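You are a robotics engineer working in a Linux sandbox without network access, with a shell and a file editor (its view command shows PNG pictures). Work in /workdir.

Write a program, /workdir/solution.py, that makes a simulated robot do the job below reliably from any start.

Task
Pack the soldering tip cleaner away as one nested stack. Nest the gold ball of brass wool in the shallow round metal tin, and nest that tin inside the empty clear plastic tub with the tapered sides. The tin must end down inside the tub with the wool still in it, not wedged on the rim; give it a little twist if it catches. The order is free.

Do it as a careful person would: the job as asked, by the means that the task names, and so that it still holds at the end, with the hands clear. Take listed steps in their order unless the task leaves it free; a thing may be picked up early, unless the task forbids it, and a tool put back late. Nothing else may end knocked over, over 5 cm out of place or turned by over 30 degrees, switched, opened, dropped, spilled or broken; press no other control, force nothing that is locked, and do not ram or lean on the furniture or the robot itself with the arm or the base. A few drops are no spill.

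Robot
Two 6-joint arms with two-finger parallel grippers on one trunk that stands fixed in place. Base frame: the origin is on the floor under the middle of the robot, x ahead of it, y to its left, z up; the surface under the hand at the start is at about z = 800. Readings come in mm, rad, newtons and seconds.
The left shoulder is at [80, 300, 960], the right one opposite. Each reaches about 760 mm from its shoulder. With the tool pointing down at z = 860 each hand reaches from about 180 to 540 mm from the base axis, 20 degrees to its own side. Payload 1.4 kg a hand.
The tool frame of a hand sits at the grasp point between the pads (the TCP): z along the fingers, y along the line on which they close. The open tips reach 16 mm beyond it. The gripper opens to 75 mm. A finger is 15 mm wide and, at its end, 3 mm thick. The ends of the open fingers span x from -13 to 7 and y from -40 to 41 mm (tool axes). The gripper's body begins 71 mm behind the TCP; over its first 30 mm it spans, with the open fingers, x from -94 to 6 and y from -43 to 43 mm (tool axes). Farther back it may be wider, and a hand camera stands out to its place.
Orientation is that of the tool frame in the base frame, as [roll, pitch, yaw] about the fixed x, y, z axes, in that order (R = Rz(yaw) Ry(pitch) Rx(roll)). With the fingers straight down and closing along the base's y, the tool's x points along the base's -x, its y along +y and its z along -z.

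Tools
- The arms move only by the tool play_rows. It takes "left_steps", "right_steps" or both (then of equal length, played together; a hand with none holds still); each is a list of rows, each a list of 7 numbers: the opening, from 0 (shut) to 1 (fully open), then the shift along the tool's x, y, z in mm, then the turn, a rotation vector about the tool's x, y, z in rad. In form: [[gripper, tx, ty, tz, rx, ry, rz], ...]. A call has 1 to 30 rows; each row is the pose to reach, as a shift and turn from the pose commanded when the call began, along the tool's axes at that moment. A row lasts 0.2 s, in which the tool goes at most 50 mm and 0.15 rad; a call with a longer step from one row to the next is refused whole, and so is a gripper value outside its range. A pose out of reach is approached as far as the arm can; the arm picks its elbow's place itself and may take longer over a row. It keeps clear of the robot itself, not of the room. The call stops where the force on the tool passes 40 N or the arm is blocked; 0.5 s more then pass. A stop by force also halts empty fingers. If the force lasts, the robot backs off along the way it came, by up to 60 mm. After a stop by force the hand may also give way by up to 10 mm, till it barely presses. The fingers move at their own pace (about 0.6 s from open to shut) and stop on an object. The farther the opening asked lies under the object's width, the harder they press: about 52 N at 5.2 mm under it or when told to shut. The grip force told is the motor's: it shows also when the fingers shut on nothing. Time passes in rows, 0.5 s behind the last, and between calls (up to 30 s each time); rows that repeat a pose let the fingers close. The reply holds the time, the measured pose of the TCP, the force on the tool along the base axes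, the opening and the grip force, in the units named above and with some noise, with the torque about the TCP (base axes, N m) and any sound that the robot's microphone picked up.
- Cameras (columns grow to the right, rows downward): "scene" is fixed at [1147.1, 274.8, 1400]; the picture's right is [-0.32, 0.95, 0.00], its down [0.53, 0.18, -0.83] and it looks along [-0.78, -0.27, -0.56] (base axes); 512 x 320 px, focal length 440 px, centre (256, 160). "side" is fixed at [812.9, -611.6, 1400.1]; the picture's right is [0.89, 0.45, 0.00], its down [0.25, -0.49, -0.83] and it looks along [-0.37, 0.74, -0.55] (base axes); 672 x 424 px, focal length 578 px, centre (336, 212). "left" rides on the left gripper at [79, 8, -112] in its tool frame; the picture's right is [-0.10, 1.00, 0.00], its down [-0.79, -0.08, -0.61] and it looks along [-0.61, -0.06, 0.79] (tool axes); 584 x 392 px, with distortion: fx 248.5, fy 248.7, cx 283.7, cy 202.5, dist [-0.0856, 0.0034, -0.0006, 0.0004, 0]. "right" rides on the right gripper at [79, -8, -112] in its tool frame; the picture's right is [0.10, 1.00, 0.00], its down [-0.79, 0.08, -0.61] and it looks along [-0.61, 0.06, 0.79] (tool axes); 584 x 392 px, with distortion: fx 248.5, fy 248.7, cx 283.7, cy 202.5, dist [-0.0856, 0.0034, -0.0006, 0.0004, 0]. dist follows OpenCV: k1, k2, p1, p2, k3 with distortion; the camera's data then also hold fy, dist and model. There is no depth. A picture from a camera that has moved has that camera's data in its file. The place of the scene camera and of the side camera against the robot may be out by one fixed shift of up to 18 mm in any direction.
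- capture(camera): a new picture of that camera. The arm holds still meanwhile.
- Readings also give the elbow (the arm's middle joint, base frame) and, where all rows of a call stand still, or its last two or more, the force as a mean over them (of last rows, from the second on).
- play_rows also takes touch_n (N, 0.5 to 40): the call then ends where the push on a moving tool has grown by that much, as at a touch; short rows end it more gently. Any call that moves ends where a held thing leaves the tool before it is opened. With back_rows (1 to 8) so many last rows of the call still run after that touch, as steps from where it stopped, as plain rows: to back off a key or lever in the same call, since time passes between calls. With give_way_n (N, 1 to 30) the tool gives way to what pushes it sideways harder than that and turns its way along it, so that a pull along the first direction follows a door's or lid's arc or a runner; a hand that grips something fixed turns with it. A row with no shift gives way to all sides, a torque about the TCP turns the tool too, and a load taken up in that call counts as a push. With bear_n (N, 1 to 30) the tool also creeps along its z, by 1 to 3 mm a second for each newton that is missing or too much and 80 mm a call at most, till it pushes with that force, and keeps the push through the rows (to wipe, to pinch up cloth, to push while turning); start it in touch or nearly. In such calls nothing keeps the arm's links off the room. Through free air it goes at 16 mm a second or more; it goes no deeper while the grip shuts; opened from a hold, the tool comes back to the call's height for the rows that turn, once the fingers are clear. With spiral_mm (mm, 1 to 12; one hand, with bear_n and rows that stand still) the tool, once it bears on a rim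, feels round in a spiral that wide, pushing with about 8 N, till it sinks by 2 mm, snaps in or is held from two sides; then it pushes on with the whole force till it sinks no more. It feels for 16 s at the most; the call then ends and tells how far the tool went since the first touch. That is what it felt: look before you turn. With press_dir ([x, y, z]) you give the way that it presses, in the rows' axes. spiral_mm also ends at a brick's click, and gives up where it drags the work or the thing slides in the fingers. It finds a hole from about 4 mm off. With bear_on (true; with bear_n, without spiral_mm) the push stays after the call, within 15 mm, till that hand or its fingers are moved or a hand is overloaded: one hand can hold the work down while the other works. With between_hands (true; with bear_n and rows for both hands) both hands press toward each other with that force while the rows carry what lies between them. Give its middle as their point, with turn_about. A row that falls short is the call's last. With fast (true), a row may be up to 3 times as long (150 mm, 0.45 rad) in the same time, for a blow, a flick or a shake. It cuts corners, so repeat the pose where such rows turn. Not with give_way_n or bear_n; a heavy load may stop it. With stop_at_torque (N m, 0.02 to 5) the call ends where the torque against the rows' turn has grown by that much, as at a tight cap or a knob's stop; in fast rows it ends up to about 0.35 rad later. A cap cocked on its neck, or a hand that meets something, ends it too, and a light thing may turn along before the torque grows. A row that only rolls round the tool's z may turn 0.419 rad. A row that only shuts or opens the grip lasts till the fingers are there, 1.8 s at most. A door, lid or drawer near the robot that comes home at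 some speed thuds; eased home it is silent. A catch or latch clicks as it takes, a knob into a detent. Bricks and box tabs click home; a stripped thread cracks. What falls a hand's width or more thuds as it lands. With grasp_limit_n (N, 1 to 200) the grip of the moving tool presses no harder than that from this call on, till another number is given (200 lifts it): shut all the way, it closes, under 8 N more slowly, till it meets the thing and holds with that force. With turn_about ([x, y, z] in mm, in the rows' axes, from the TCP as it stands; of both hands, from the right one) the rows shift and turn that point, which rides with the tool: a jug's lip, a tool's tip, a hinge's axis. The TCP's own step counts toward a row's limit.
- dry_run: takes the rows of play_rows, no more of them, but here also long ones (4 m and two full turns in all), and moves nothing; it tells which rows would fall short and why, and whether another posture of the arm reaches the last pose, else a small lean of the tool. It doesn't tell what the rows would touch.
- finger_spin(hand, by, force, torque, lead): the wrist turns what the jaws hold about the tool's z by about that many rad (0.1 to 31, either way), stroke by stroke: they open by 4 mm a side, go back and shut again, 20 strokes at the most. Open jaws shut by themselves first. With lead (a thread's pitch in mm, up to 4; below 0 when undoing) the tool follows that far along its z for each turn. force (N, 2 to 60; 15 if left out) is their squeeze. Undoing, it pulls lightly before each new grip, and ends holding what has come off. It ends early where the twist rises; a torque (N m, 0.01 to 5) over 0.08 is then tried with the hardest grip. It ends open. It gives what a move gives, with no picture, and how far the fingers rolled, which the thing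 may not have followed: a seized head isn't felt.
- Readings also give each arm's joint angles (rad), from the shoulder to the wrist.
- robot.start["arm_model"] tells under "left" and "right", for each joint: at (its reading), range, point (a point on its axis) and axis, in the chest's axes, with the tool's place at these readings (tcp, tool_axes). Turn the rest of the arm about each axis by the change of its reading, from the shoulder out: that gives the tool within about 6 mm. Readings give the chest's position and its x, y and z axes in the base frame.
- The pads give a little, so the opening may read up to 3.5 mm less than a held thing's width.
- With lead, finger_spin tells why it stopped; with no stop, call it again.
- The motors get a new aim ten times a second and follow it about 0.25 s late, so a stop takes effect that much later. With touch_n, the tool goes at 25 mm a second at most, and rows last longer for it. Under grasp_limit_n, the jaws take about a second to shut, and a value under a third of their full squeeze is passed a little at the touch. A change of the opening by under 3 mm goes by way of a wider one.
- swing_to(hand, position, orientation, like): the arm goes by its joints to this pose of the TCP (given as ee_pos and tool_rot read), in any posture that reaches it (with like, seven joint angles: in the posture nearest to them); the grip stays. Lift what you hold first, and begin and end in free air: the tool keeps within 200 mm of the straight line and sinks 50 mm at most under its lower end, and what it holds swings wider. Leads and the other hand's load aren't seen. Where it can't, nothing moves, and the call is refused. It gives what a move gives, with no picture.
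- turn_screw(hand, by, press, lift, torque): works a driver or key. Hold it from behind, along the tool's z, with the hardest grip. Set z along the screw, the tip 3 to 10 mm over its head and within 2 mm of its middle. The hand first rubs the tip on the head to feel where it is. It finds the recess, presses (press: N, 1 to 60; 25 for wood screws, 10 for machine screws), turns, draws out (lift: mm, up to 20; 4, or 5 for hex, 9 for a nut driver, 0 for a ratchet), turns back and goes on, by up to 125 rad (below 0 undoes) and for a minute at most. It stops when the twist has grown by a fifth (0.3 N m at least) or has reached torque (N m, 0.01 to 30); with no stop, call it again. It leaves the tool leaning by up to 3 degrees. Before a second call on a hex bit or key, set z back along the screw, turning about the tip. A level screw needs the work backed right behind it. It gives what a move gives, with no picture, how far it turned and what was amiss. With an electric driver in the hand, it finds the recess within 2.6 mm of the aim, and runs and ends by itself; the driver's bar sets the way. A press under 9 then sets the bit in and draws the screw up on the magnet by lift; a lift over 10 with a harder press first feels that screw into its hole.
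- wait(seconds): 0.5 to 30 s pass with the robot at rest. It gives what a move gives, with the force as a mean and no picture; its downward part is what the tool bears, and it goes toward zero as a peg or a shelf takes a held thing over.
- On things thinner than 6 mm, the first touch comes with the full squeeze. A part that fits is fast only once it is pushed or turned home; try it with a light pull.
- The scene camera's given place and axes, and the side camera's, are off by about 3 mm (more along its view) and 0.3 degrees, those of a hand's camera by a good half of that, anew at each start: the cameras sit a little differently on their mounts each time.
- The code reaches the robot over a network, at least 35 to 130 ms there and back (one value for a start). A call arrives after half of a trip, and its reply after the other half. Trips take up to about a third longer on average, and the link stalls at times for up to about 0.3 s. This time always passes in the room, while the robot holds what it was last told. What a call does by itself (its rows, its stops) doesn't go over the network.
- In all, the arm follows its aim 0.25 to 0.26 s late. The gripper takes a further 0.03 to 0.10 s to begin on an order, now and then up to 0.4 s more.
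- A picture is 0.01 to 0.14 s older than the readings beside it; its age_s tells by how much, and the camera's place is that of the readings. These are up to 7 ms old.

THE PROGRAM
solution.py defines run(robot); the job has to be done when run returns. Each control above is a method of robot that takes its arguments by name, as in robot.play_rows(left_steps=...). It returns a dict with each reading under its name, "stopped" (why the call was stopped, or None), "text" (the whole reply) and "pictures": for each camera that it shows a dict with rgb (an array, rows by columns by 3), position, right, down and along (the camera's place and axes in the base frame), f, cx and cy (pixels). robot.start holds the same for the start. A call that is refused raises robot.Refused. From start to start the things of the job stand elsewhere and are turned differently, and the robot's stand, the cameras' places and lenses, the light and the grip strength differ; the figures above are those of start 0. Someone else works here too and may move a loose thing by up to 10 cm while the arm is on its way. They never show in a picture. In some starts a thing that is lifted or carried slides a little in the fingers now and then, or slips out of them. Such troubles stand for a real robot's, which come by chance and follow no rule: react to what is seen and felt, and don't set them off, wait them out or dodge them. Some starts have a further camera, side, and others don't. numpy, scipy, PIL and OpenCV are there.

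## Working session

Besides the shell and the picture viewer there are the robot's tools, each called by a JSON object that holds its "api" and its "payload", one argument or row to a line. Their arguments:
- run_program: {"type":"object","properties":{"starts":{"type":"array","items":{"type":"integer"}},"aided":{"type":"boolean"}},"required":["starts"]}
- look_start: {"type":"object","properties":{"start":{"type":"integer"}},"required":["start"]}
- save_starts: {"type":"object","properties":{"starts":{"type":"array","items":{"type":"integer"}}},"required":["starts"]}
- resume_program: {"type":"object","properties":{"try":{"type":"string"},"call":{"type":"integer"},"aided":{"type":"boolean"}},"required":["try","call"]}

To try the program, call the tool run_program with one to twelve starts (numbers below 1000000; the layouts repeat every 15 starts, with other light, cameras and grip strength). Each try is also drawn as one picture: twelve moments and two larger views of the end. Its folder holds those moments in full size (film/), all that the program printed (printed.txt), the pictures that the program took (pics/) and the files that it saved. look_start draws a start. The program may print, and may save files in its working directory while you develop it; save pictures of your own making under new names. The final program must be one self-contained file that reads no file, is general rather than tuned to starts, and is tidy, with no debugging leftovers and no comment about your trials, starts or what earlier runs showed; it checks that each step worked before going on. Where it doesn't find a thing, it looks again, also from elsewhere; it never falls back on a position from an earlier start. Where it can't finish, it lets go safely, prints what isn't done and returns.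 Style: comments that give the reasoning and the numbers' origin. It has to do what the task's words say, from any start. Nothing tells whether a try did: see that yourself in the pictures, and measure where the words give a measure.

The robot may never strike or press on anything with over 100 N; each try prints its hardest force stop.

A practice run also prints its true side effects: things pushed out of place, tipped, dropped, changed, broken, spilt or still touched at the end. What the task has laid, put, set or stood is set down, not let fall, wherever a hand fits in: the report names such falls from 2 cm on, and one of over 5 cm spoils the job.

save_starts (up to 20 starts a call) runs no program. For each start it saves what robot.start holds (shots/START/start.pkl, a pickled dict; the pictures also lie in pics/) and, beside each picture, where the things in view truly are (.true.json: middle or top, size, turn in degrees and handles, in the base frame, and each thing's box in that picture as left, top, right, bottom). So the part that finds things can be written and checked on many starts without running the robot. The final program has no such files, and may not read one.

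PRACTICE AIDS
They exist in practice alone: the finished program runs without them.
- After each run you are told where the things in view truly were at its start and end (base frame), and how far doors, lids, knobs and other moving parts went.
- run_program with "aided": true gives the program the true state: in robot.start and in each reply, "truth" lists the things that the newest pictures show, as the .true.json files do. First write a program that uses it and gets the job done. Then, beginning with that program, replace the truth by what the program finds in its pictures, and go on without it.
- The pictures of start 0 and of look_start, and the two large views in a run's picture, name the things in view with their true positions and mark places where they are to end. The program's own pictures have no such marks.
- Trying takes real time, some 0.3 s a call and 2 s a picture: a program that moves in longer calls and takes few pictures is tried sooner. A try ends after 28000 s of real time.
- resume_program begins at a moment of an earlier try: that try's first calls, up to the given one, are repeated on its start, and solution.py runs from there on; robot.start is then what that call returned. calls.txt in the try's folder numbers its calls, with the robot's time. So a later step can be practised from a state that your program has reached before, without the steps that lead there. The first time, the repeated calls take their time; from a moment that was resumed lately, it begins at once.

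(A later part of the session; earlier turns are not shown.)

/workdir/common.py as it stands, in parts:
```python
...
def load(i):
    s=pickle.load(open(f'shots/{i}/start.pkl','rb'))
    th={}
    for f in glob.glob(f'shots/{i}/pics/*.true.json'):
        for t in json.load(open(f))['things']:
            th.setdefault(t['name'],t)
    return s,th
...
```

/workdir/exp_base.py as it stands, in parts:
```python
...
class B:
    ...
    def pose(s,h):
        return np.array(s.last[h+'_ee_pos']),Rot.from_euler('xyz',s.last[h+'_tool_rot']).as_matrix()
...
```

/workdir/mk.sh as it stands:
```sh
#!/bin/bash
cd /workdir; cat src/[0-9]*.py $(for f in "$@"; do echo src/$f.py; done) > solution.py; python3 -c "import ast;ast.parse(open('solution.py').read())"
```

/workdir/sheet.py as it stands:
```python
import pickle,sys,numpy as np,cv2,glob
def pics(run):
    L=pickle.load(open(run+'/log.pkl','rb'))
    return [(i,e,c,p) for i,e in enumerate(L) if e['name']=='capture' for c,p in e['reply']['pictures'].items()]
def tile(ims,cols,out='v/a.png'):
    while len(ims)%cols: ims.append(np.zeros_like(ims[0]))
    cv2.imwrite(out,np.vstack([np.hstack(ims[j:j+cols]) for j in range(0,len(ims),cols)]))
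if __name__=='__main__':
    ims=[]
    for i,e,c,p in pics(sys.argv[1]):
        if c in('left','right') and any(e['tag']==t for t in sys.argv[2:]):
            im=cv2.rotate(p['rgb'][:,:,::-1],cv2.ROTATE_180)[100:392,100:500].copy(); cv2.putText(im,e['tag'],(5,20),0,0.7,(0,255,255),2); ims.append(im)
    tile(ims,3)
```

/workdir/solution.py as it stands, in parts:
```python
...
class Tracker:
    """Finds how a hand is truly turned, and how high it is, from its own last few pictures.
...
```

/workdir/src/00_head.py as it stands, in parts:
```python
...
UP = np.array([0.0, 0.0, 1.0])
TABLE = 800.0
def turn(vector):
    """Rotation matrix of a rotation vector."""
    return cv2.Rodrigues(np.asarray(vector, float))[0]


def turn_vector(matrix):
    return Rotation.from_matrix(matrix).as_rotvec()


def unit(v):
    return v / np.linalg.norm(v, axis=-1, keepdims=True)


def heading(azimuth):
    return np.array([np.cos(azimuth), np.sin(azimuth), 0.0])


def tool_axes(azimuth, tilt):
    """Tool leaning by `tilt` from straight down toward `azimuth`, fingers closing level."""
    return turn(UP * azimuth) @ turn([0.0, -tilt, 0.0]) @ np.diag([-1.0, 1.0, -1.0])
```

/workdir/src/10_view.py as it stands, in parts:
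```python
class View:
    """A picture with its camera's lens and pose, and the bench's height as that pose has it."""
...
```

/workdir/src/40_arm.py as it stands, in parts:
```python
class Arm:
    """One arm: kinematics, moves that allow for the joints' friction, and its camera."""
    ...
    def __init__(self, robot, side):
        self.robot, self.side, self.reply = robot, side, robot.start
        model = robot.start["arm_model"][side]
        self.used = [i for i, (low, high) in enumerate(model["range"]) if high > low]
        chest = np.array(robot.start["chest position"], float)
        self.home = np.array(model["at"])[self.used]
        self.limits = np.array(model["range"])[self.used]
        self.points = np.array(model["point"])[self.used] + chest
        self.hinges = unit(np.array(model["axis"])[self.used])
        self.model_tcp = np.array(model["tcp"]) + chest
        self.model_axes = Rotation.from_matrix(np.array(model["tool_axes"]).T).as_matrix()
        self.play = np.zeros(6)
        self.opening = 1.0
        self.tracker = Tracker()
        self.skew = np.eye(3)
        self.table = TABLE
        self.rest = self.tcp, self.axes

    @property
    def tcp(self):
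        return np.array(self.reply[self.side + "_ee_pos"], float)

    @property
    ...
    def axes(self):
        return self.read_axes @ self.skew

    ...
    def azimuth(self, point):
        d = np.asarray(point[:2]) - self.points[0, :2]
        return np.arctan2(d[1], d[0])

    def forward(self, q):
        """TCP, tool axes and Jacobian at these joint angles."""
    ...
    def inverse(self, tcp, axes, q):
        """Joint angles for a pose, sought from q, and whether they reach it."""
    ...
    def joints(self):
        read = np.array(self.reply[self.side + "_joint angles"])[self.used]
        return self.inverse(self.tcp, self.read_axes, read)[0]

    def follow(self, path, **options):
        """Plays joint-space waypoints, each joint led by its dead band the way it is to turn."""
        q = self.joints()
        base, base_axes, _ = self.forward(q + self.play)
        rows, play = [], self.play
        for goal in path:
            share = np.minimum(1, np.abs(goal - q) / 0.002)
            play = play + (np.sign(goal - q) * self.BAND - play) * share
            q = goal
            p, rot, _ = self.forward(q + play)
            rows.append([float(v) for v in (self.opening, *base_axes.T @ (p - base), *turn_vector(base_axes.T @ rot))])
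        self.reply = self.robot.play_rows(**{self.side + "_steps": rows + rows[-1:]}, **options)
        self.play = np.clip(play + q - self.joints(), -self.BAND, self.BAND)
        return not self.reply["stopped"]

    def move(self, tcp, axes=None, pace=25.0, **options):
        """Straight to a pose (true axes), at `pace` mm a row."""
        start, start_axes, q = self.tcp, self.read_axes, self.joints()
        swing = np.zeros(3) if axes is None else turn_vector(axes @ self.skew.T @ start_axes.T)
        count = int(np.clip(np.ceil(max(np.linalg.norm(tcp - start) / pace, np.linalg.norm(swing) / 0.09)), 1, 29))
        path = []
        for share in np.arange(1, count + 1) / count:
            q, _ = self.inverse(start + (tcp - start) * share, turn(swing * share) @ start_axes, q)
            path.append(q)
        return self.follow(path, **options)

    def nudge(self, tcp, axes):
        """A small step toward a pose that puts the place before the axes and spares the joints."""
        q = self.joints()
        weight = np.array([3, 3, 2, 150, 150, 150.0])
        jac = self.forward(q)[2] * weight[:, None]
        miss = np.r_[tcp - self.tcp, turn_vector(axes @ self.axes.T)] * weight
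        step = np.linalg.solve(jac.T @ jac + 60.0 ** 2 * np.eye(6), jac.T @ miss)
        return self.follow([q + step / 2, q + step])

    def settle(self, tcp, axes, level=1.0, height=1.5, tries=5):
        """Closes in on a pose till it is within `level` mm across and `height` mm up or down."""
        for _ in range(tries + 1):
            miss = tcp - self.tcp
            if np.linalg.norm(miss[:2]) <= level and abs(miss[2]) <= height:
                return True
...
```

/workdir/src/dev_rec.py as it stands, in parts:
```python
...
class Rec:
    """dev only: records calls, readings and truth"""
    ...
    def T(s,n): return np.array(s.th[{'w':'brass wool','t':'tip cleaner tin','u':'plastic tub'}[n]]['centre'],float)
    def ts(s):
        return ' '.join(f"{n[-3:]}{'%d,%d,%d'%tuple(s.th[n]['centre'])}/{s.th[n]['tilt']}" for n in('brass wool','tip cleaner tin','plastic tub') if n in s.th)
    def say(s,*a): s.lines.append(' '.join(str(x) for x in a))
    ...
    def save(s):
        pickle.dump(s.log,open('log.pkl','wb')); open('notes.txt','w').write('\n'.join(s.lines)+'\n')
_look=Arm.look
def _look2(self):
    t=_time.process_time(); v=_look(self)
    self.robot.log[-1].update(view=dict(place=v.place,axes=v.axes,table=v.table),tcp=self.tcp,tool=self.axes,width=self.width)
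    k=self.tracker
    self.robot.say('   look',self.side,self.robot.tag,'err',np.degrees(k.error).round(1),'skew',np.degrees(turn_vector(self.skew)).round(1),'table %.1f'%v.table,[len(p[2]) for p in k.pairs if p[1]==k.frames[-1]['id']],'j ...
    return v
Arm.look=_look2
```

```bash
cd /workdir && cat runs/008_start13/notes.txt | cut -c1-170 | head -70; ls runs/007_start21 runs/008_start13; python3 -c "
import pickle
s=pickle.load(open('shots/0/start.pkl','rb'))
print(s.keys()); print(s['arm_model']['left'])"
```

```text
   look right survey err [0. 0. 0.] skew [-0.  0. -0.] table 800.0 [] j3 1.74 0.2s
   look right survey err [ 0.2  1.9 -1.3] skew [ 0.3  1.9 -1.4] table 796.9 [120] j3 1.47 0.3s
   look right survey err [ 0.1  2.3 -1. ] skew [-0.   2.3 -1.1] table 801.2 [64, 182] j3 1.69 0.5s
   look right w pick 80 err [ 0.2  1.6 -1.3] skew [ 0.3  1.6 -1.5] table 804.7 [15, 38, 86] j3 1.48 1.0s
   look right w pick 60 err [ 0.3  1.4 -1.9] skew [ 0.3  1.4 -2.1] table 805.1 [22, 25, 283] j3 1.31 1.8s
   look right w pick 60 err [ 0.3  1.5 -2. ] skew [ 0.3  1.6 -2.2] table 805.7 [17, 27, 283] j3 1.31 1.6s
   look right w pick 30 err [ 0.5  1.2 -3.2] skew [ 0.   1.2 -3.4] table 806.4 [14, 148, 196] j3 1.28 2.3s
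   look right w pick 0 err [ 0.3  0.9 -3.9] skew [-0.6  0.5 -3.7] table 805.0 [15, 22] j3 0.83 2.0s
w right tilt 44.0 False [0.9 0.6 2. ] ool693,-140,813/0 tin630,0,812/0 tub642,123,824/0
   look right w grip err [ 0.3  1.1 -4.1] skew [-0.5  2.1 -4.2] table 807.1 [19, 27] j3 0.84 1.8s
grip 49.0 ool695,-142,813/1 tin630,0,812/0 tub642,123,824/0 in tool [ 9.5 -2.4 22.6]
   look right w lift err [ 0.4  1.5 -3.5] skew [ 0.3  1.8 -3.8] table 806.2 [38, 40, 116] j3 0.80 1.7s
lift 49.0 ool694,-142,845/1 tin630,0,812/0 tub642,123,824/0 [ 0.3  0.4 -0.1]
   look right w carry 0 err [-0.4  1.7 -2.5] skew [-0.4  1.7 -2.1] table 805.3 [31, 22, 46] j3 0.91 2.1s
carry 49.0 ool658,-62,847/4 tin630,0,812/0 tub642,123,824/0 [-0.3  1.7 -2. ]
   look right w carry 1 err [-0.2  1.6 -2. ] skew [-0.2  1.6 -2. ] table 803.1 [15, 59] j3 0.91 1.6s
carry 49.0 ool630,0,847/2 tin630,0,812/0 tub642,123,824/0 [ 0.3  1.1 -1.9]
   look right w carry 2 err [-0.1  1.8 -1.8] skew [-0.2  1.8 -1.8] table 802.8 [20, 46] j3 0.91 1.8s
carry 49.0 ool630,0,847/2 tin630,0,812/0 tub642,123,824/0 [ 0.3  1.1 -1.9]
down [ 0.1 -0.3 -0.9] [1.3, -0.1, 1.7] ool631,-1,846/2 tin630,0,812/0 tub642,123,824/0
down [-0.7  0.  -6. ] [-4.6, -3.5, 0.5] ool630,-1,840/2 tin630,0,812/0 tub642,123,824/0
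down [-0.1  1.8 -5.3] [1.3, -0.7, 1.8] ool630,1,835/2 tin630,0,812/0 tub642,123,824/0
   look right w down 2 err [ 0.   1.6 -1.4] skew [ 0.1  1.7 -1.4] table 801.9 [39, 347] j3 0.93 1.2s
down [ 0.2 -0.8 -5.2] [0.1, -0.6, 1.6] ool630,1,830/2 tin630,0,812/0 tub642,123,824/0
down [-0.5 -1.  -8.8] [-4.5, -3.0, 2.1] ool629,0,821/2 tin629,0,812/0 tub642,123,824/0
down [ 1.8  0.4 -0.2] [-0.3, 0.6, 3.1] ool630,2,821/2 tin630,1,812/0 tub642,123,824/0
   look right w down 5 err [ 0.1  1.6 -1.4] skew [ 0.1  1.6 -1.6] table 802.4 [34, 153, 247] j3 0.96 1.1s
   look right w low err [ 0.2  1.7 -1.3] skew [ 0.1  1.7 -1.5] table 802.4 [31, 153, 212] j3 0.96 1.5s
open 56.2 ool632,0,817/0 tin631,0,812/0 tub642,123,824/0
   look right w open err [ 0.1  1.4 -1.3] skew [ 0.1  1.4 -1.5] table 802.5 [33, 145, 243] j3 0.96 1.7s
up ool631,0,817/0 tin631,0,812/0 tub642,123,824/0
   look right w up err [ 0.1  1.5 -1.3] skew [ 0.1  1.6 -1.5] table 804.8 [391, 200] j3 0.94 1.6s
   look right w check err [ 0.3  1.8 -1.9] skew [ 0.3  1.9 -2. ] table 803.7 [135, 49, 164] j3 1.15 1.3s
   look right w check2 err [-0.2  1.7 -2.3] skew [-0.1  1.6 -2.5] table 803.7 [34, 133] j3 0.87 1.9s
   look left survey err [0. 0. 0.] skew [0. 0. 0.] table 800.0 [] j3 1.74 0.1s
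   look left survey err [0.5 7.4 2.5] skew [0.5 7.6 2.5] table 806.2 [80] j3 1.46 0.2s
   look left survey err [-0.4  7.4  0.9] skew [-0.6  7.5  0.9] table 821.0 [60, 91] j3 1.83 0.5s
   look left t pick 80 err [0.1 6.3 1.9] skew [-0.4  6.9  2.3] table 822.3 [13, 16, 40] j3 1.25 1.2s
   look left t pick 60 err [0.5 6.4 1.8] skew [0.1 7.  2. ] table 825.6 [20, 30, 183] j3 0.98 1.4s
   look left t pick 60 err [0.6 6.4 1.8] skew [0.1 7.  2. ] table 825.6 [23, 34, 184] j3 0.98 1.9s
   look left t pick 30 err [0.9 6.5 1.8] skew [0.6 6.9 1.9] table 828.2 [21, 90, 106] j3 0.97 2.0s
   look left t pick 0 err [1.2 6.7 1.4] skew [0.7 7.2 1.9] table 829.8 [23, 24, 87] j3 1.05 1.6s
t left tilt 42.0 False [-0.3 -0.4  1.4] ool630,0,817/0 tin630,0,812/0 tub642,123,824/0
   look left t grip err [1.  6.4 1.5] skew [0.5 6.2 2.1] table 827.2 [28, 31, 87] j3 1.05 1.5s
grip 0.4 ool637,9,817/0 tin637,9,812/0 tub642,123,824/0 in tool [31.9 12.4 43.1]
   look left t lift err [0.2 6.9 1.9] skew [0.5 6.4 1.6] table 828.8 [88, 39] j3 0.83 1.6s
lift 0.4 ool637,9,817/0 tin637,9,812/0 tub642,123,824/0 [  3.9  -3.  -49.6]
   look left t carry 0 err [-0.1  6.7  2.3] skew [-0.3  6.2  2.9] table 824.7 [59] j3 0.82 1.7s
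carry 0.4 ool637,9,817/0 tin637,9,812/0 tub642,123,824/0 [   2.1  -47.7 -107.3]
   look left t carry 1 err [0.2 6.6 2. ] skew [0.5 5.9 1.3] table 821.1 [17, 75] j3 0.84 1.3s
carry 0.4 ool637,9,817/0 tin637,9,812/0 tub642,123,824/0 [  -2.6 -160.8 -165.9]
runs/007_start21:
calls.txt
film
film.png
fr.pkl
pics
printed.txt
solution.py

runs/008_start13:
calls.txt
film
film.png
log.pkl
notes.txt
pics
printed.txt
solution.py
dict_keys(['stopped', 'text', 'time', 'left_ee_pos', 'left_tool_rot', 'left_force', 'left_torque', 'left_gripper_width', 'left_grasp_force', 'left_joint angles', 'left_elbow', 'right_ee_pos', 'right_tool_rot', 'right_force', 'right_torque', 'right_gripper_width', 'right_grasp_force', 'right_joint angles', 'right_elbow', 'chest position', 'chest axes', 'pictures', 'arm_model'])
{'at': [0.00471, 0.4667, 0.0, 1.62717, 1.04458, 1.57708, -0.00541], 'range': [[-2.58309, 3.01942], [-1.53589, 2.05949], [0.0, 0.0], [0.03491, 3.05433], [-1.53589, 1.53589], [0.03491, 3.10669], [-2.05949, 2.05949]], 'point': [[60.0, 300.0, -40.9], [80.0, 299.9, 0.0], [80.0, 299.9, 0.0], [198.8, 299.3, 235.8], [441.0, 298.2, 165.4], [480.7, 298.0, 91.5], [441.3, 298.4, 56.1]], 'axis': [[0.0, 0.0, -1.0], [0.0047, 1.0, 0.0], [0.0, 0.0, 0.0], [0.0047, 1.0, 0.0], [0.0047, 1.0, 0.0], [1.0, -0.0047, 0.0032], [-0.0032, -0.0063, 1.0]], 'slides': [False, False, False, False, False, False, False], 'tcp': [397.8, 299.7, -75.1], 'tool_axes': [[-0.9999, 0.0101, -0.0031], [0.0101, 0.9999, 0.0063], [0.0032, 0.0063, -1.0]]}
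```

```bash
cd /workdir && cat > src/20_track.py <<'EOF'


class Mount:
    """How a hand truly sits against its readings, found from its camera's pictures.

    The read axes are out by up to 6 degrees, nearly the same turn in the tool's frame in every
    posture. That turn acts about the wrist, and the read place is right in the starting pose.
    """

    WRIST = np.array([-43.0, 0.0, -200.0])

    def __init__(self, first_axes):
        self.first_axes = first_axes
        self.error = np.zeros(3)
        self.frames = []
        self.pairs = []
        self.table = TABLE

    def offset(self, read_axes, error=None):
        """True TCP less read TCP."""
        skew = turn(self.error if error is None else error)
        return (read_axes - self.first_axes) @ (self.WRIST - skew @ self.WRIST)

    def true_pose(self, tcp, axes, error=None):
        return tcp + self.offset(axes, error), axes @ turn(self.error if error is None else error)

    def read_pose(self, tcp, axes):
        read_axes = axes @ turn(self.error).T
        return tcp - self.offset(read_axes), read_axes

    @staticmethod
    def features(view):
        grey = cv2.cvtColor(view.rgb, cv2.COLOR_RGB2GRAY)
        grey = (255 * (grey / 255.0) ** 0.7).astype(np.uint8)
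        mask = np.full(grey.shape, 255, np.uint8)
        outline = np.array([(200, 135), (370, 135), (490, 270), (430, 392), (130, 392), (80, 280)])
        cv2.fillPoly(mask, [outline], 0)
        points, words = cv2.SIFT_create(nfeatures=1500, contrastThreshold=0.01).detectAndCompute(grey, mask)
        if len(points) < 10:
            return np.zeros((0, 3)), None
        return view.rays([p.pt for p in points]), words

    @staticmethod
    def match(a, b):
        if a["words"] is None or b["words"] is None:
            return None
        found = cv2.BFMatcher().knnMatch(a["words"], b["words"], k=2)
        good = [m for m, n in found if m.distance < 0.75 * n.distance]
        if len(good) < 15:
            return None
        ra, rb = a["rays"][[m.queryIdx for m in good]], b["rays"][[m.trainIdx for m in good]]
        _, fits = cv2.findEssentialMat(ra[:, :2] / ra[:, 2:], rb[:, :2] / rb[:, 2:], np.eye(3),
                                       cv2.RANSAC, 0.999, 0.004)
        if fits is None or np.count_nonzero(fits) < 12:
            return None
        return ra[fits.ravel() > 0], rb[fits.ravel() > 0]

    def camera(self, frame, error, own):
        tcp, axes = self.true_pose(frame["tcp"], frame["tool"], error)
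        axes = turn(own[3:]) @ axes
        return tcp + own[:3] + axes @ frame["place"], axes @ frame["axes"]

    def residuals(self, x, soft):
        owns = x[4:].reshape(-1, 6)
        cams = [self.camera(f, x[:3], own) for f, own in zip(self.frames, owns)]
        out = []
        for i, j, ra, rb in self.pairs:
            (pa, axes_a), (pb, axes_b) = cams[i], cams[j]
            a, b, base = ra @ axes_a.T, rb @ axes_b.T, unit(pb - pa)
            na, nb = np.cross(base, a), np.cross(base, b)
            across = np.sum(na * b, 1) / np.sqrt(np.sum(na * na + nb * nb, 1) + 1e-9)
            spot = pa + a * ((x[3] - pa[2]) / np.minimum(a[:, 2], -0.05))[:, None]
            along = np.sum(unit(spot - pb) * np.cross(unit(nb), b), 1)
            out += [across / 0.0012, along[ra @ self.frames[i]["down"] > 0.15] / 0.0018]
        r = np.concatenate(out) / soft
        r = np.sign(r) * np.sqrt(2 * np.log1p(r * r / 2))
        return np.r_[r, (owns / [1.0, 1.0, 1.0, 0.008, 0.008, 0.008]).ravel(), x[:3] / 0.1, (x[3] - TABLE) / 3.0]

    def add(self, view, tcp, tool):
        """Takes in a picture with the pose read beside it."""
        rays, words = self.features(view)
        frame = dict(rays=rays, words=words, tcp=tcp, tool=tool, place=tool.T @ (view.place - tcp),
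                     axes=tool.T @ view.axes, down=-view.axes[2])
        for index, old in enumerate(self.frames):
            pair = self.match(old, frame)
            if pair:
                self.pairs.append((index, len(self.frames), *pair))
        self.frames.append(frame)

    def solve(self):
        x = np.r_[self.error, TABLE, np.zeros(6 * len(self.frames))]
        scale = np.r_[[0.01] * 3, 1.0, [1.0, 1.0, 1.0, 0.01, 0.01, 0.01] * len(self.frames)]
        for soft in (20.0, 6.0, 2.0, 1.0):
            x = least_squares(self.residuals, x, args=(soft,), x_scale=scale, max_nfev=12).x
        self.error, self.table, self.owns = x[:3], x[3], x[4:].reshape(-1, 6)
EOF
cat > t_mount.py <<'EOF'
import pickle,sys,glob,numpy as np,time
np.set_printoptions(linewidth=200,suppress=True,precision=1)
exec(''.join(open(f).read() for f in sorted(glob.glob('src/[0-2]*.py'))))
L=pickle.load(open(sys.argv[1]+'/log.pkl','rb'))
Rm=lambda r,h:Rotation.from_euler('xyz',r[h+'_tool_rot']).as_matrix()
for h in('left','right'):
    m=Mount(Rm(L[0]['reply'],h)); last=L[0]['reply']; n=0
    for e in L:
        if e['name'] in('play_rows','wait'): last=e['reply']
        if e['name']=='capture' and e['kw']['camera']==h:
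            m.add(View(e['reply']['pictures'][h]),np.array(last[h+'_ee_pos']),Rm(last,h)); n+=1
            if n>=2 and m.pairs:
                t=time.time(); m.solve(); print(h,e['tag'],np.degrees(m.error),'%.1f'%m.table,[len(p[2]) for p in m.pairs if p[1]==n-1],m.owns[-1,:3],np.degrees(m.owns[-1,3:]),'%.1fs'%(time.time()-t))
            if n>=7: break
EOF
python3 t_mount.py runs/008_start13
```

```text
left survey [-0.3  7.9  0.6] 798.4 [80] [-0.4  0.6 -1.8] [ 0.1  0.1 -0. ] 0.1s
left survey [-0.8  7.4 -0. ] 797.5 [60, 91] [-2.5 -0.4 -0.4] [ 0.3 -0.   0.1] 0.5s
left t pick 80 [0.3 7.3 1.3] 798.6 [13, 16, 40] [ 0.2  2.  -3. ] [0.6 0.3 0. ] 1.4s
left t pick 60 [0.5 7.  1.2] 800.8 [17, 20, 30, 183] [ 0.3  0.8 -3. ] [0.7 0.1 0.2] 3.0s
left t pick 60 [0.6 6.5 1.4] 802.5 [15, 23, 34, 184, 601] [ 0.4  0.3 -1.9] [0.7 0.3 0.4] 4.9s
left t pick 30 [0.7 6.6 1.6] 802.8 [12, 21, 90, 108, 106] [-1.   1.3 -4.5] [0.6 0.2 0.4] 7.7s
right survey [ 0.4  2.  -0.7] 797.6 [120] [-0.4 -0.6 -0.4] [-0.1 -0.   0. ] 0.2s
right survey [ 0.2  2.4 -0.5] 796.6 [64, 182] [-1.8  0.2 -0.5] [-0.1 -0.   0.1] 0.6s
right w pick 80 [ 0.1  1.5 -1.4] 799.0 [15, 38, 86] [ 0.  -1.1 -2.2] [-0.2  0.  -0. ] 1.3s
right w pick 60 [ 0.1  1.5 -2.1] 799.8 [22, 25, 283] [ 0.5 -0.2 -1.5] [-0.2  0.   0.1] 1.9s
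right w pick 60 [ 0.2  1.6 -2.6] 800.0 [17, 27, 283, 683] [ 0.4 -0.1 -1.1] [-0.1  0.   0.2] 5.3s
right w pick 30 [ 0.2  1.3 -3.2] 801.3 [14, 148, 182, 196] [ 0.2 -0.3 -0.9] [ 0.2 -0.1  0.3] 7.5s
```

```bash
cd /workdir && python3 - <<'EOF'
s=open('src/40_arm.py').read()
s=s.replace('''        self.tracker = Tracker()
        self.skew = np.eye(3)
        self.table = TABLE
        self.rest = self.tcp, self.axes

    @property
    def tcp(self):
        return np.array(self.reply[self.side + "_ee_pos"], float)
''','''        self.mount = Mount(self.read_axes)
        self.rest = self.tcp

    @property
    def read_tcp(self):
        return np.array(self.reply[self.side + "_ee_pos"], float)

    @property
    def tcp(self):
        return self.mount.true_pose(self.read_tcp, self.read_axes)[0]
''')
s=s.replace("return self.read_axes @ self.skew","return self.mount.true_pose(self.read_tcp, self.read_axes)[1]")
s=s.replace("return self.inverse(self.tcp, self.read_axes, read)[0]","return self.inverse(self.read_tcp, self.read_axes, read)[0]")
i=s.index("    def follow"); 
s=s[:i]+'''    def follow(self, path, **options):
        """Plays joint-space waypoints, each joint led by its dead band the way it is to turn."""
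        q = self.joints()
        base, base_axes, _ = self.forward(q + self.play)
        rows, play = [], self.play
        for goal in path:
            share = np.minimum(1, np.abs(goal - q) / 0.002)
            play = play + (np.sign(goal - q) * self.BAND - play) * share
            q = goal
            p, rot, _ = self.forward(q + play)
            rows.append([float(v) for v in (self.opening, *base_axes.T @ (p - base), *turn_vector(base_axes.T @ rot))])
        self.reply = self.robot.play_rows(**{self.side + "_steps": rows + rows[-1:]}, **options)
        self.play = np.clip(play + q - self.joints(), -self.BAND, self.BAND)
        return not self.reply["stopped"]

    def move(self, tcp, axes=None, pace=25.0, **options):
        """Straight to a true pose at `pace` mm a row, as far as the arm reaches."""
        start, start_axes, q = self.tcp, self.axes, self.joints()
        swing = np.zeros(3) if axes is None else turn_vector(axes @ start_axes.T)
        count = int(np.clip(np.ceil(max(np.linalg.norm(tcp - start) / pace, np.linalg.norm(swing) / 0.09)), 1, 29))
        path = []
        for share in np.arange(1, count + 1) / count:
            pose = self.mount.read_pose(start + (tcp - start) * share, turn(swing * share) @ start_axes)
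            q, reached = self.inverse(*pose, q)
            if not reached:
                break
            path.append(q)
        return bool(path) and self.follow(path, **options) and reached

    def nudge(self, tcp, axes):
        """A small step toward a pose that puts the place before the axes and spares the joints."""
        q = self.joints()
        weight = np.array([3, 3, 2, 150, 150, 150.0])
        jac = self.forward(q)[2] * weight[:, None]
        miss = np.r_[tcp - self.tcp, turn_vector(axes @ self.axes.T)] * weight
        step = np.linalg.solve(jac.T @ jac + 60.0 ** 2 * np.eye(6), jac.T @ miss)
        return self.follow([q + step / 2, q + step])

    def settle(self, tcp, axes, level=1.0, height=1.5, tries=5):
        """Closes in on a pose till it is within `level` mm across and `height` mm up or down."""
        for _ in range(tries + 1):
            miss = tcp - self.tcp
            if np.linalg.norm(miss[:2]) <= level and abs(miss[2]) <= height:
                return True
            if _ == tries:
                break
            if np.linalg.norm(miss) > 8:
                self.move(tcp, axes, pace=12.0)
            else:
                self.nudge(tcp, axes)
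        return False

    def grip(self, width, force=None):
        self.opening = float(np.clip(width / 75.0, 0, 1))
        options = {} if force is None else {"grasp_limit_n": force}
        self.reply = self.robot.play_rows(**{self.side + "_steps": [[self.opening] + [0.0] * 6] * 3}, **options)

    def capture(self):
        return View(self.robot.capture(camera=self.side)["pictures"][self.side])

    def place_camera(self, view):
        """Moves a view from where the readings put it to where the camera truly is."""
        fix = self.axes @ self.read_axes.T
        view.place, view.axes = self.tcp + fix @ (view.place - self.read_tcp), fix @ view.axes
        return view

    def look(self):
        return self.place_camera(self.capture())
'''
open('src/40_arm.py','w').write(s)
s=open('src/dev_rec.py').read()
i=s.index('_look=Arm.look')
s=s[:i]+'''_look=Arm.look
def _look2(self):
    v=_look(self)
    self.robot.log[-1].update(view=dict(place=v.place.copy(),axes=v.axes.copy()),tcp=self.tcp,tool=self.axes,width=self.width,error=self.mount.error)
    return v
Arm.look=_look2
'''
open('src/dev_rec.py','w').write(s)
EOF
cat > src/exp3.py <<'EOF'

TIP=np.array([6.0,0,16.0])
def need(arm,pts):
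    for t in np.radians(np.arange(30,58)):
        ok=True
        for p in pts:
            A=tool_axes(arm.azimuth(p),t)
            for pose,lim in (((p-A@TIP,A),0.55),(arm.mount.read_pose(p-A@TIP,A),0.68)):
                q,r=arm.inverse(*pose,arm.home); ok&=r and q[2]>lim
        if ok: return t
    return t
def run(robot):
  R=Rec(robot); R.lines=[]
  try:
    arms=[Arm(R,s) for s in ('left','right')]
    def survey(a):
        sg=1 if a.side=='left' else -1
        for p,az,t in (((420,230*sg,990),-0.3,0.5),((470,130*sg,990),-0.45,0.55),((510,160*sg,935),-0.45,0.65),((500,240*sg,950),-0.5,0.7)):
            a.move(np.array(p,float),tool_axes(az*sg,t),pace=35); R.tag='survey'; a.mount.add(a.capture(),a.read_tcp,a.read_axes)
        a.mount.solve(); R.say('mount',a.side,np.degrees(a.mount.error).round(1),round(a.mount.table,1),[len(p[2]) for p in a.mount.pairs])
    def park(a):
        a.move(a.tcp+UP*20-heading(a.azimuth(a.tcp))*80); a.move(a.rest+UP*60,tool_axes(0,0.3),pace=35)
    for a in arms: survey(a); park(a)
    def job(src,dst,h_tip,h_rim):
        def pts(): return [R.T(src)*[1,1,0]+UP*(800+h_tip+40),R.T(dst)*[1,1,0]+UP*(800+h_tip+h_rim+12)]
        a=min(arms,key=lambda a:need(a,pts()))
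        s=R.T(src); az=a.azimuth(s)
        a.move(np.r_[s[:2],960]-heading(az)*110,tool_axes(az,0.7),pace=35); R.tag=f'{src} far'; a.look()
        for back,up in ((40,80),(10,60),(10,60),(0,30),(0,0)):
            s=R.T(src); t=need(a,pts()); az=a.azimuth(s); A=tool_axes(az,t)
            g=np.r_[s[:2],800+h_tip]-A@TIP-heading(az)*back+UP*up
            ok=a.settle(g,A,2 if up else 1,3 if up else 1.5); R.tag=f'{src} pick {up}'; a.look()
        R.say(src,a.side,'tilt',np.degrees(t),ok,(a.tcp-g).round(1),R.ts())
        a.grip(0,25); R.tag=f'{src} grip'; a.look(); off=R.T(src)-a.tcp
        R.say('grip',a.width,R.ts(),'in tool',(a.axes.T@off).round(1))
        a.move(a.tcp+UP*(h_rim+12),A,pace=12); R.tag=f'{src} lift'; a.look(); R.say('lift',a.width,R.ts(),(R.T(src)-a.tcp-off).round(1))
        if a.width<20: return False
        for k,side in enumerate((70,0,0)):
            d=R.T(dst); s=R.T(src); A=tool_axes(a.azimuth(d),t); v=(d-s)*[1,1,0]
            if side: v=v-unit(v)*side
            a.settle(a.tcp+v+UP*(800+h_rim+10+13-s[2]),A); R.tag=f'{src} carry {k}'; a.look(); R.say('carry',a.width,R.ts(),(R.T(src)-a.tcp-off).round(1))
            if a.width<20: return False
        for i in range(14 if dst=='u' else 8):
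            e=(R.T(dst)-R.T(src))*[1,1,0]; p=a.tcp
            a.nudge(p+np.clip(e,-2,2)-UP*4.5,A); R.say('down',(a.tcp-p).round(1),a.reply[a.side+'_force'],R.ts())
            if i%3==2: R.tag=f'{src} down {i}'; a.look()
            if i>2 and p[2]-a.tcp[2]<1.0: break
        R.tag=f'{src} low'; a.look(); R.capture(camera='scene')
        a.grip(a.width+6); R.say('open',a.width,R.ts()); R.tag=f'{src} open'; a.look()
        a.move(a.tcp+UP*30-heading(a.azimuth(a.tcp))*5,A,pace=8); R.say('up',R.ts()); R.tag=f'{src} up'; a.look()
        a.grip(75); a.move(a.tcp+UP*40-heading(a.azimuth(a.tcp))*30,A); R.tag=f'{src} check'; a.look()
        a.move(a.tcp+UP*50-heading(a.azimuth(a.tcp))*30,tool_axes(a.azimuth(a.tcp),0.6)); R.tag=f'{src} check2'; a.look()
        park(a); R.capture(camera='scene'); return True
    job('w','t',13,25) and job('t','u',16,47)
    print(R.ts())
  finally: R.save()
EOF
./mk.sh dev_rec exp3
```

```text
(no output)
```

{"api": "run_program", "payload": {
  "starts": [1,3,5],
  "aided": true
}}

```text
start 1: the program ran to its end; ended at 100 s after 96 calls; force stops 0; side effects: none; picture: runs/010_start1/film.png
truly, at the start (base frame, mm): brass wool middle [650.0, -60.0, 813.0], turned -90.0 degrees; tip cleaner tin middle [612.0, 38.0, 812.0], turned 103.0 degrees; plastic tub middle [642.0, 173.0, 824.0], turned -137.0 degrees; cleaning brush middle [515.0, -330.0, 817.0], turned -78.0 degrees; rechargeable battery middle [508.0, 376.0, 828.0], turned -15.0 degrees; repair form pad middle [529.0, 276.0, 803.0], turned -97.0 degrees; rechargeable battery middle [510.0, 398.0, 828.0], turned -38.0 degrees; rechargeable battery middle [511.0, 419.0, 828.0], turned -61.0 degrees; terminal block middle [525.0, -190.0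, 813.0], turned -97.0 degrees; slotted terminal screw middle [527.0, -174.0, 828.0], turned to 0.0 degrees (shut 0.0, open 340.0); battery rack middle [512.0, 430.0, 808.0], turned -94.0 degrees; rechargeable battery middle [513.0, 441.0, 828.0], turned -84.0 degrees; rechargeable battery middle [514.0, 462.0, 828.0], turned -107.0 degrees; lid middle [610.0, -300.0, 847.0], turned -120.0 degrees; flux jar middle [610.0, -300.0, 825.0], turned -120.0 degrees; rechargeable battery middle [516.0, 484.0, 828.0], turned -130.0 degrees
truly, at the end (base frame, mm): brass wool middle [608.0, 43.0, 817.0], turned -69.0 degrees; tip cleaner tin middle [607.0, 43.0, 812.0], turned 110.0 degrees; plastic tub middle [642.0, 173.0, 824.0], turned -137.0 degrees; cleaning brush middle [515.0, -330.0, 817.0], turned -78.0 degrees; lamp driver board middle [525.0, 40.0, 809.0], turned -71.0 degrees; small nut middle [613.0, 204.0, 801.0], turned -80.0 degrees; sooted glass fuse middle [596.0, -8.0, 803.0], turned -55.0 degrees; precision screwdriver middle [744.0, 109.0, 805.0], turned -134.0 degrees; cross-head terminal screw middle [523.0, -206.0, 828.0], turned to 0.0 degrees (shut 0.0, open 340.0); stripped wire middle [531.0, -207.0, 817.0], turned -7.0 degrees; slotted terminal screw middle [527.0, -174.0, 828.0], turned to 0.0 degrees (shut 0.0, open 340.0); terminal block middle [525.0, -190.0, 813.0], turned -97.0 degrees; hair straightener middle [787.0, 61.0, 808.0], turned -142.0 degrees; pouch zip middle [742.0, -37.0, 817.0], slid to 0.0 (shut 0.0, open 110.0); stripped wire middle [535.0, -175.0, 817.0], turned -7.0 degrees; radio board middle [535.0, -65.0, 809.0], turned -114.0 degrees
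truly, parts that move: slotted terminal screw turns from 0 (shut) to 340 (open) degrees: 0 at the start, 0 to 0 on the way, 0 at the end; cross-head terminal screw turns from 0 (shut) to 340 (open) degrees: 0 at the start, 0 to 0 on the way, 0 at the end; pouch zip slides from 0 (shut) to 110 (open) mm: 0 at the start, 0 to 0 on the way, 0 at the end; tool pouch lid turns from 0 (shut) to 160 (open) degrees: -0 at the start, -0 to -0 on the way, -0 at the end
ool608,43,817/0 tin607,43,812/0 tub642,173,824/0

start 3: the program ran to its end; ended at 105 s after 98 calls; force stops 0; side effects: none; picture: runs/010_start3/film.png
truly, at the start (base frame, mm): brass wool middle [626.0, 77.0, 813.0], turned -163.0 degrees; tip cleaner tin middle [620.0, -50.0, 812.0], turned 90.0 degrees; plastic tub middle [608.0, -173.0, 824.0], turned 43.0 degrees; orange-ringed screwdriver bit middle [418.0, -328.0, 815.0], turned 46.0 degrees; yellow-ringed screwdriver bit middle [424.0, -334.0, 815.0], turned 46.0 degrees; green-ringed screwdriver bit middle [444.0, -289.0, 815.0], turned 46.0 degrees; black-ringed screwdriver bit middle [430.0, -340.0, 815.0], turned 46.0 degrees; cross-head screwdriver middle [400.0, -233.0, 813.0], turned 45.0 degrees; fuse box lid middle [353.0, 368.0, 840.0], turned to -0.0 degrees (shut 0.0, open 110.0); sticky note middle [467.0, -280.0, 824.0], turned 46.0 degrees; white-ringed screwdriver bit middle [468.0, -312.0, 815.0], turned 46.0 degrees; fuse box middle [353.0, 368.0, 827.0], turned 0.0 degrees; bit case lid middle [468.0, -272.0, 821.0], turned to -0.0 degrees (shut 0.0, open 150.0); bit case middle [466.0, -271.0, 810.0], turned 46.0 degrees; wire offcut middle [361.0, -359.0, 800.0], turned 90.0 degrees; pump plunger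 middle [328.0, 252.0, 807.0], slid to -0.0 (shut 0.0, open 18.0)
truly, at the end (base frame, mm): brass wool middle [635.0, -55.0, 817.0], turned 170.0 degrees; tip cleaner tin middle [636.0, -55.0, 812.0], turned 80.0 degrees; plastic tub middle [608.0, -173.0, 824.0], turned 43.0 degrees; fuse box lid middle [353.0, 368.0, 840.0], turned to -0.0 degrees (shut 0.0, open 110.0); fuse box middle [353.0, 368.0, 827.0], turned 0.0 degrees; ratchet screwdriver middle [336.0, 329.0, 828.0], turned 9.0 degrees; multimeter dial middle [378.0, 438.0, 861.0], turned to 0.0 degrees (shut 0.0, open 180.0); pump plunger middle [328.0, 252.0, 807.0], slid to -0.0 (shut 0.0, open 18.0); soldering iron middle [380.0, 216.0, 817.0], turned 10.0 degrees; soldering iron rest middle [464.0, 236.0, 817.0], turned 7.0 degrees; multimeter middle [348.0, 438.0, 837.0], turned 0.0 degrees; precision screwdriver middle [506.0, -109.0, 805.0], turned 46.0 degrees; lamp driver board middle [725.0, -40.0, 809.0], turned 109.0 degrees; sooted glass fuse middle [654.0, 8.0, 803.0], turned 125.0 degrees; desoldering pump middle [264.0, 220.0, 808.0], turned 27.0 degrees; power adapter middle [251.0, 402.0, 831.0], turned -90.0 degrees
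truly, parts that move: fuse box lid turns from 0 (shut) to 110 (open) degrees: -0 at the start, -0 to -0 on the way, -0 at the end; bit case lid turns from 0 (shut) to 150 (open) degrees: -0 at the start, -0 to -0 on the way, -0 at the end; pump plunger slides from 0 (shut) to 18 (open) mm: -0 at the start, -0 to -0 on the way, -0 at the end; bit case latch turns from 0 (shut) to 75 (open) degrees: 0 at the start, 0 to 0 on the way, 0 at the end; soldering gun trigger slides from 0 (shut) to 6 (open) mm: -0 at the start, -0 to -0 on the way, -0 at the end; tool pouch lid turns from 0 (shut) to 160 (open) degrees: -0 at the start, -0 to -0 on the way, -0 at the end; multimeter dial turns from 0 (shut) to 180 (open) degrees: 0 at the start, 0 to 0 on the way, 0 at the end; soldering iron switch slides from 0 (shut) to 6 (open) mm: -0 at the start, -0 to -0 on the way, -0 at the end
ool635,-55,817/0 tin636,-55,812/0 tub608,-173,824/0

start 5: the program ran to its end; ended at 57 s after 44 calls; force stops 0; side effects: brass wool tipped; picture: runs/010_start5/film.png
truly, at the start (base frame, mm): brass wool middle [663.0, -47.0, 813.0], turned 5.0 degrees; tip cleaner tin middle [572.0, 135.0, 812.0], turned 83.0 degrees; plastic tub middle [692.0, 173.0, 824.0], turned -137.0 degrees; cleaning brush middle [565.0, -330.0, 817.0], turned -78.0 degrees; rechargeable battery middle [558.0, 376.0, 828.0], turned -15.0 degrees; rechargeable battery middle [560.0, 398.0, 828.0], turned -38.0 degrees; repair form pad middle [579.0, 276.0, 803.0], turned -97.0 degrees; rechargeable battery middle [561.0, 419.0, 828.0], turned -61.0 degrees; terminal block middle [575.0, -190.0, 813.0], turned -97.0 degrees; battery rack middle [562.0, 430.0, 808.0], turned -94.0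 degrees; rechargeable battery middle [563.0, 441.0, 828.0], turned -84.0 degrees; rechargeable battery middle [564.0, 462.0, 828.0], turned -107.0 degrees; rechargeable battery middle [566.0, 484.0, 828.0], turned -130.0 degrees; lid middle [660.0, -300.0, 847.0], turned -120.0 degrees; flux jar middle [660.0, -300.0, 825.0], turned -120.0 degrees; kitchen scale middle [608.0, -520.0, 809.0], turned 0.0 degrees
truly, at the end (base frame, mm): brass wool middle [622.0, 95.0, 813.0], turned -11.0 degrees; tip cleaner tin middle [572.0, 135.0, 812.0], turned 83.0 degrees; plastic tub middle [692.0, 173.0, 824.0], turned -137.0 degrees; lamp driver board middle [575.0, 40.0, 809.0], turned -71.0 degrees; sooted glass fuse middle [646.0, -8.0, 803.0], turned -55.0 degrees; radio board middle [585.0, -65.0, 809.0], turned -114.0 degrees; repair form pad middle [579.0, 276.0, 803.0], turned -97.0 degrees; rechargeable battery middle [558.0, 376.0, 828.0], turned -15.0 degrees; precision screwdriver middle [794.0, 109.0, 805.0], turned -134.0 degrees; rechargeable battery middle [560.0, 398.0, 828.0], turned -38.0 degrees; pouch zip middle [792.0, -37.0, 817.0], slid to 0.0 (shut 0.0, open 110.0); rechargeable battery middle [561.0, 419.0, 828.0], turned -61.0 degrees; stripped cable end middle [681.0, -157.0, 820.0], turned -70.0 degrees; hair straightener middle [837.0, 61.0, 808.0], turned -142.0 degrees; rechargeable battery middle [563.0, 441.0, 828.0], turned -84.0 degrees; battery rack middle [562.0, 430.0, 808.0], turned -94.0 degrees
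truly, parts that move: slotted terminal screw turns from 0 (shut) to 340 (open) degrees: 0 at the start, 0 to 0 on the way, 0 at the end; cross-head terminal screw turns from 0 (shut) to 340 (open) degrees: 0 at the start, 0 to 0 on the way, 0 at the end; pouch zip slides from 0 (shut) to 110 (open) mm: 0 at the start, 0 to 0 on the way, 0 at the end; tool pouch lid turns from 0 (shut) to 160 (open) degrees: -0 at the start, -0 to -0 on the way, -0 at the end
ool622,95,813/180 tin572,135,812/0 tub692,173,824/0
```

```bash
cd /workdir && for s in 1 3 5; do echo == $s; cut -c1-150 runs/010_start$s/notes.txt; done
```

```text
== 1
mount left [ 0.2  1.1 -1. ] 796.2 [52, 51, 96, 40, 33, 112]
mount right [-1.1  1.4 -0.8] 799.4 [97, 73, 150, 75, 61, 152]
w right tilt 42.0 True [-0.   0.4 -1.4] ool650,-60,813/0 tin612,38,812/0 tub642,173,824/0
grip 49.0 ool652,-55,816/3 tin612,38,812/0 tub642,173,824/0 in tool [ 0.7  3.6 15.2]
lift 49.0 ool650,-56,847/3 tin612,38,812/0 tub642,173,824/0 [-0.3 -0.1 -0.2]
carry 49.0 ool639,-27,849/3 tin612,38,812/0 tub642,173,824/0 [0.9 0.1 0. ]
carry 49.0 ool611,39,849/3 tin612,38,812/0 tub642,173,824/0 [ 0.6  0.7 -0.4]
carry 49.0 ool611,38,847/3 tin612,38,812/0 tub642,173,824/0 [ 0.4  1.2 -0.4]
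down [-0.1 -0.9 -4.9] [-2.2, -1.3, 1.1] ool611,38,842/3 tin612,38,812/0 tub642,173,824/0
down [ 1.1 -1.2 -7.2] [4.9, 2.7, 1.8] ool611,38,835/3 tin612,38,812/0 tub642,173,824/0
down [ 0.9  0.8 -5.7] [-0.8, 0.8, 1.7] ool612,38,829/3 tin612,38,812/0 tub642,173,824/0
down [ 0.   0.3 -5.6] [0.3, 0.1, 1.5] ool612,38,823/3 tin612,38,812/0 tub642,173,824/0
down [ 2.1  1.4 -0.7] [-0.4, 0.5, 2.5] ool614,40,824/3 tin613,39,812/0 tub642,173,824/0
open 55.1 ool613,41,817/0 tin613,41,812/0 tub642,173,824/0
up ool612,41,817/0 tin612,41,812/0 tub642,173,824/0
t left tilt 34.0 True [ 0.1  0.8 -1.3] ool612,41,817/0 tin612,41,812/0 tub642,173,824/0
grip 57.1 ool612,36,817/0 tin612,36,813/0 tub642,173,824/0 in tool [ 5.1 -5.4 19.9]
lift 24.5 ool608,43,817/0 tin607,43,812/0 tub642,173,824/0 [ -2.3   7.2 -48.8]
carry 0.0 ool608,43,817/0 tin607,43,812/0 tub642,173,824/0 [ -21.8  -54.2 -118.2]
== 3
mount left [-1.6 -0.6 -0.9] 800.9 [70, 49, 69, 49, 54, 99]
mount right [2.2 1.4 1.3] 800.5 [86, 61, 102, 59, 33, 109]
w left tilt 46.0 True [ 0.5 -0.2 -1. ] ool626,77,813/0 tin620,-50,812/0 tub608,-173,824/0
grip 49.1 ool627,74,816/4 tin620,-50,812/0 tub608,-173,824/0 in tool [ 4.7 -2.5 15.9]
lift 49.1 ool625,74,848/5 tin620,-50,812/0 tub608,-173,824/0 [-0.1 -1.2 -0.5]
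carry 49.1 ool621,21,849/5 tin620,-50,812/0 tub608,-173,824/0 [-1.8 -0.4 -1. ]
carry 49.1 ool620,-51,848/4 tin620,-50,812/0 tub608,-173,824/0 [-2.  -1.6 -1.1]
carry 49.1 ool620,-51,848/4 tin620,-50,812/0 tub608,-173,824/0 [-2.  -1.6 -1.1]
down [ 0.3  0.5 -4.9] [-6.3, 4.4, -0.6] ool619,-51,844/5 tin620,-50,812/0 tub608,-173,824/0
down [-0.1  0.8 -7.3] [-1.9, 1.0, 1.6] ool619,-51,836/5 tin620,-50,812/0 tub608,-173,824/0
down [ 1.8 -0.5  0. ] [-4.7, 2.8, 1.4] ool621,-52,836/5 tin621,-51,812/0 tub608,-173,824/0
down [ 0.   1.9 -9.6] [-0.5, 0.3, 2.0] ool621,-50,826/5 tin621,-51,812/0 tub608,-173,824/0
down [ 2.8 -2.8 -1.3] [-7.5, 4.3, 1.9] ool624,-52,826/4 tin623,-52,812/0 tub608,-173,824/0
down [ 4.5 -3.4 -0.3] [7.6, -4.4, 4.1] ool630,-55,826/5 tin629,-55,813/0 tub608,-173,824/0
open 55.0 ool636,-59,817/0 tin637,-60,812/0 tub608,-173,824/0
up ool636,-59,817/0 tin637,-60,812/0 tub608,-173,824/0
t right tilt 37.0 True [-0.6  0.6 -1.2] ool636,-59,817/0 tin637,-60,812/0 tub608,-173,824/0
grip 59.3 ool634,-56,817/0 tin634,-56,813/0 tub608,-173,824/0 in tool [ 7.3  4.1 18.6]
lift 35.5 ool635,-55,817/0 tin636,-55,812/0 tub608,-173,824/0 [ -0.3  -0.4 -61.7]
carry 0.0 ool635,-55,817/0 tin636,-55,812/0 tub608,-173,824/0 [  11.7   49.6 -121.6]
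== 5
mount left [-0.8  0.2  0.2] 795.4 [80, 61, 131, 65, 49, 154]
mount right [ 0.8  3.2 -2.5] 795.6 [100, 66, 175, 84, 71, 157]
w right tilt 47.0 True [ 0.8  0.4 -0.1] ool663,-47,813/0 tin572,135,812/0 tub692,173,824/0
grip 49.0 ool662,-43,813/0 tin572,135,812/0 tub692,173,824/0 in tool [ 6.8  4.1 16.3]
lift 49.0 ool661,-43,845/1 tin572,135,812/0 tub692,173,824/0 [ 0.4 -0.3 -0.1]
carry 0.0 ool622,95,813/180 tin572,135,812/0 tub692,173,824/0 [ 18.6  21.9 -35.2]
```

```bash
cd /workdir && python3 - <<'EOF'
import pickle
for s in (1,3,5):
    L=pickle.load(open(f'runs/010_start{s}/log.pkl','rb'))
    for i,e in enumerate(L):
        r=e['reply']
        if e['name']=='play_rows' and (r['stopped'] or 'sound' in r['text'] or 'left the' in r['text']): print(s,i,e['tag'],r['stopped'],[k for k in r if k not in L[0]['reply']], [r[k] for k in r if 'sound' in k])
L=pickle.load(open(f'runs/010_start1/log.pkl','rb'))
for i,e in enumerate(L):
    if e['tag']=='t grip' and e['name']=='play_rows': print(e['reply']['text'], len(e['kw']['left_steps']))
EOF
python3 sheet.py runs/010_start1 "t pick 30" "t pick 0" "t grip" "t lift" "w pick 0" "w grip"
```

```text
1 89 t grip stopped in row 6 (left hand): the held thing left the tool; the commanded pose is now the measured one ["left joints allow a turn about the tool's z of", 'stopped in row 6 (left hand)'] []
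3 91 t grip stopped in row 6 (right hand): the held thing left the tool; the commanded pose is now the measured one ["right joints allow a turn about the tool's z of", 'stopped in row 6 (right hand)'] []
5 40 w lift stopped in row 11 (right hand): the held thing left the tool; the commanded pose is now the measured one ["right joints allow a turn about the tool's z of", 'stopped in row 11 (right hand)'] []
time: 93.3
left_ee_pos: [605.4, 41.8, 882.5]
left_tool_rot: [3.131, 0.59, 2.686]
left_force: [-0.7, 0.2, 0.5]
left_torque: [0.01, 0.03, 0.02]
left_gripper_width: 24.5
left_grasp_force: 0.1
left_joint angles: [0.443, 1.101, 0.0, 0.604, 0.848, 1.574, -0.01]
left_elbow: [291.0, 189.9, 1080.0]
right_ee_pos: [395.9, -301.3, 949.7]
right_tool_rot: [-3.121, 0.337, 3.131]
right_force: [-0.2, -0.2, -1.2]
right_torque: [-0.02, 0.0, 0.01]
right_gripper_width: 75.1
right_grasp_force: 0.1
right_joint angles: [0.007, 0.106, 0.0, 1.831, 0.869, 1.597, 0.017]
right_elbow: [108.0, -300.1, 1223.0]
left joints allow a turn about the tool's z of: [2.094, -2.094]
chest position: [0.1, 0.3, 959.9]
chest axes: [[1.0, 0.0, 0.0], [0.0, 1.0, 0.0], [0.0, 0.0, 1.0]]
stopped in row 6 (left hand): the held thing left the tool; the commanded pose is now the measured one 6
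```

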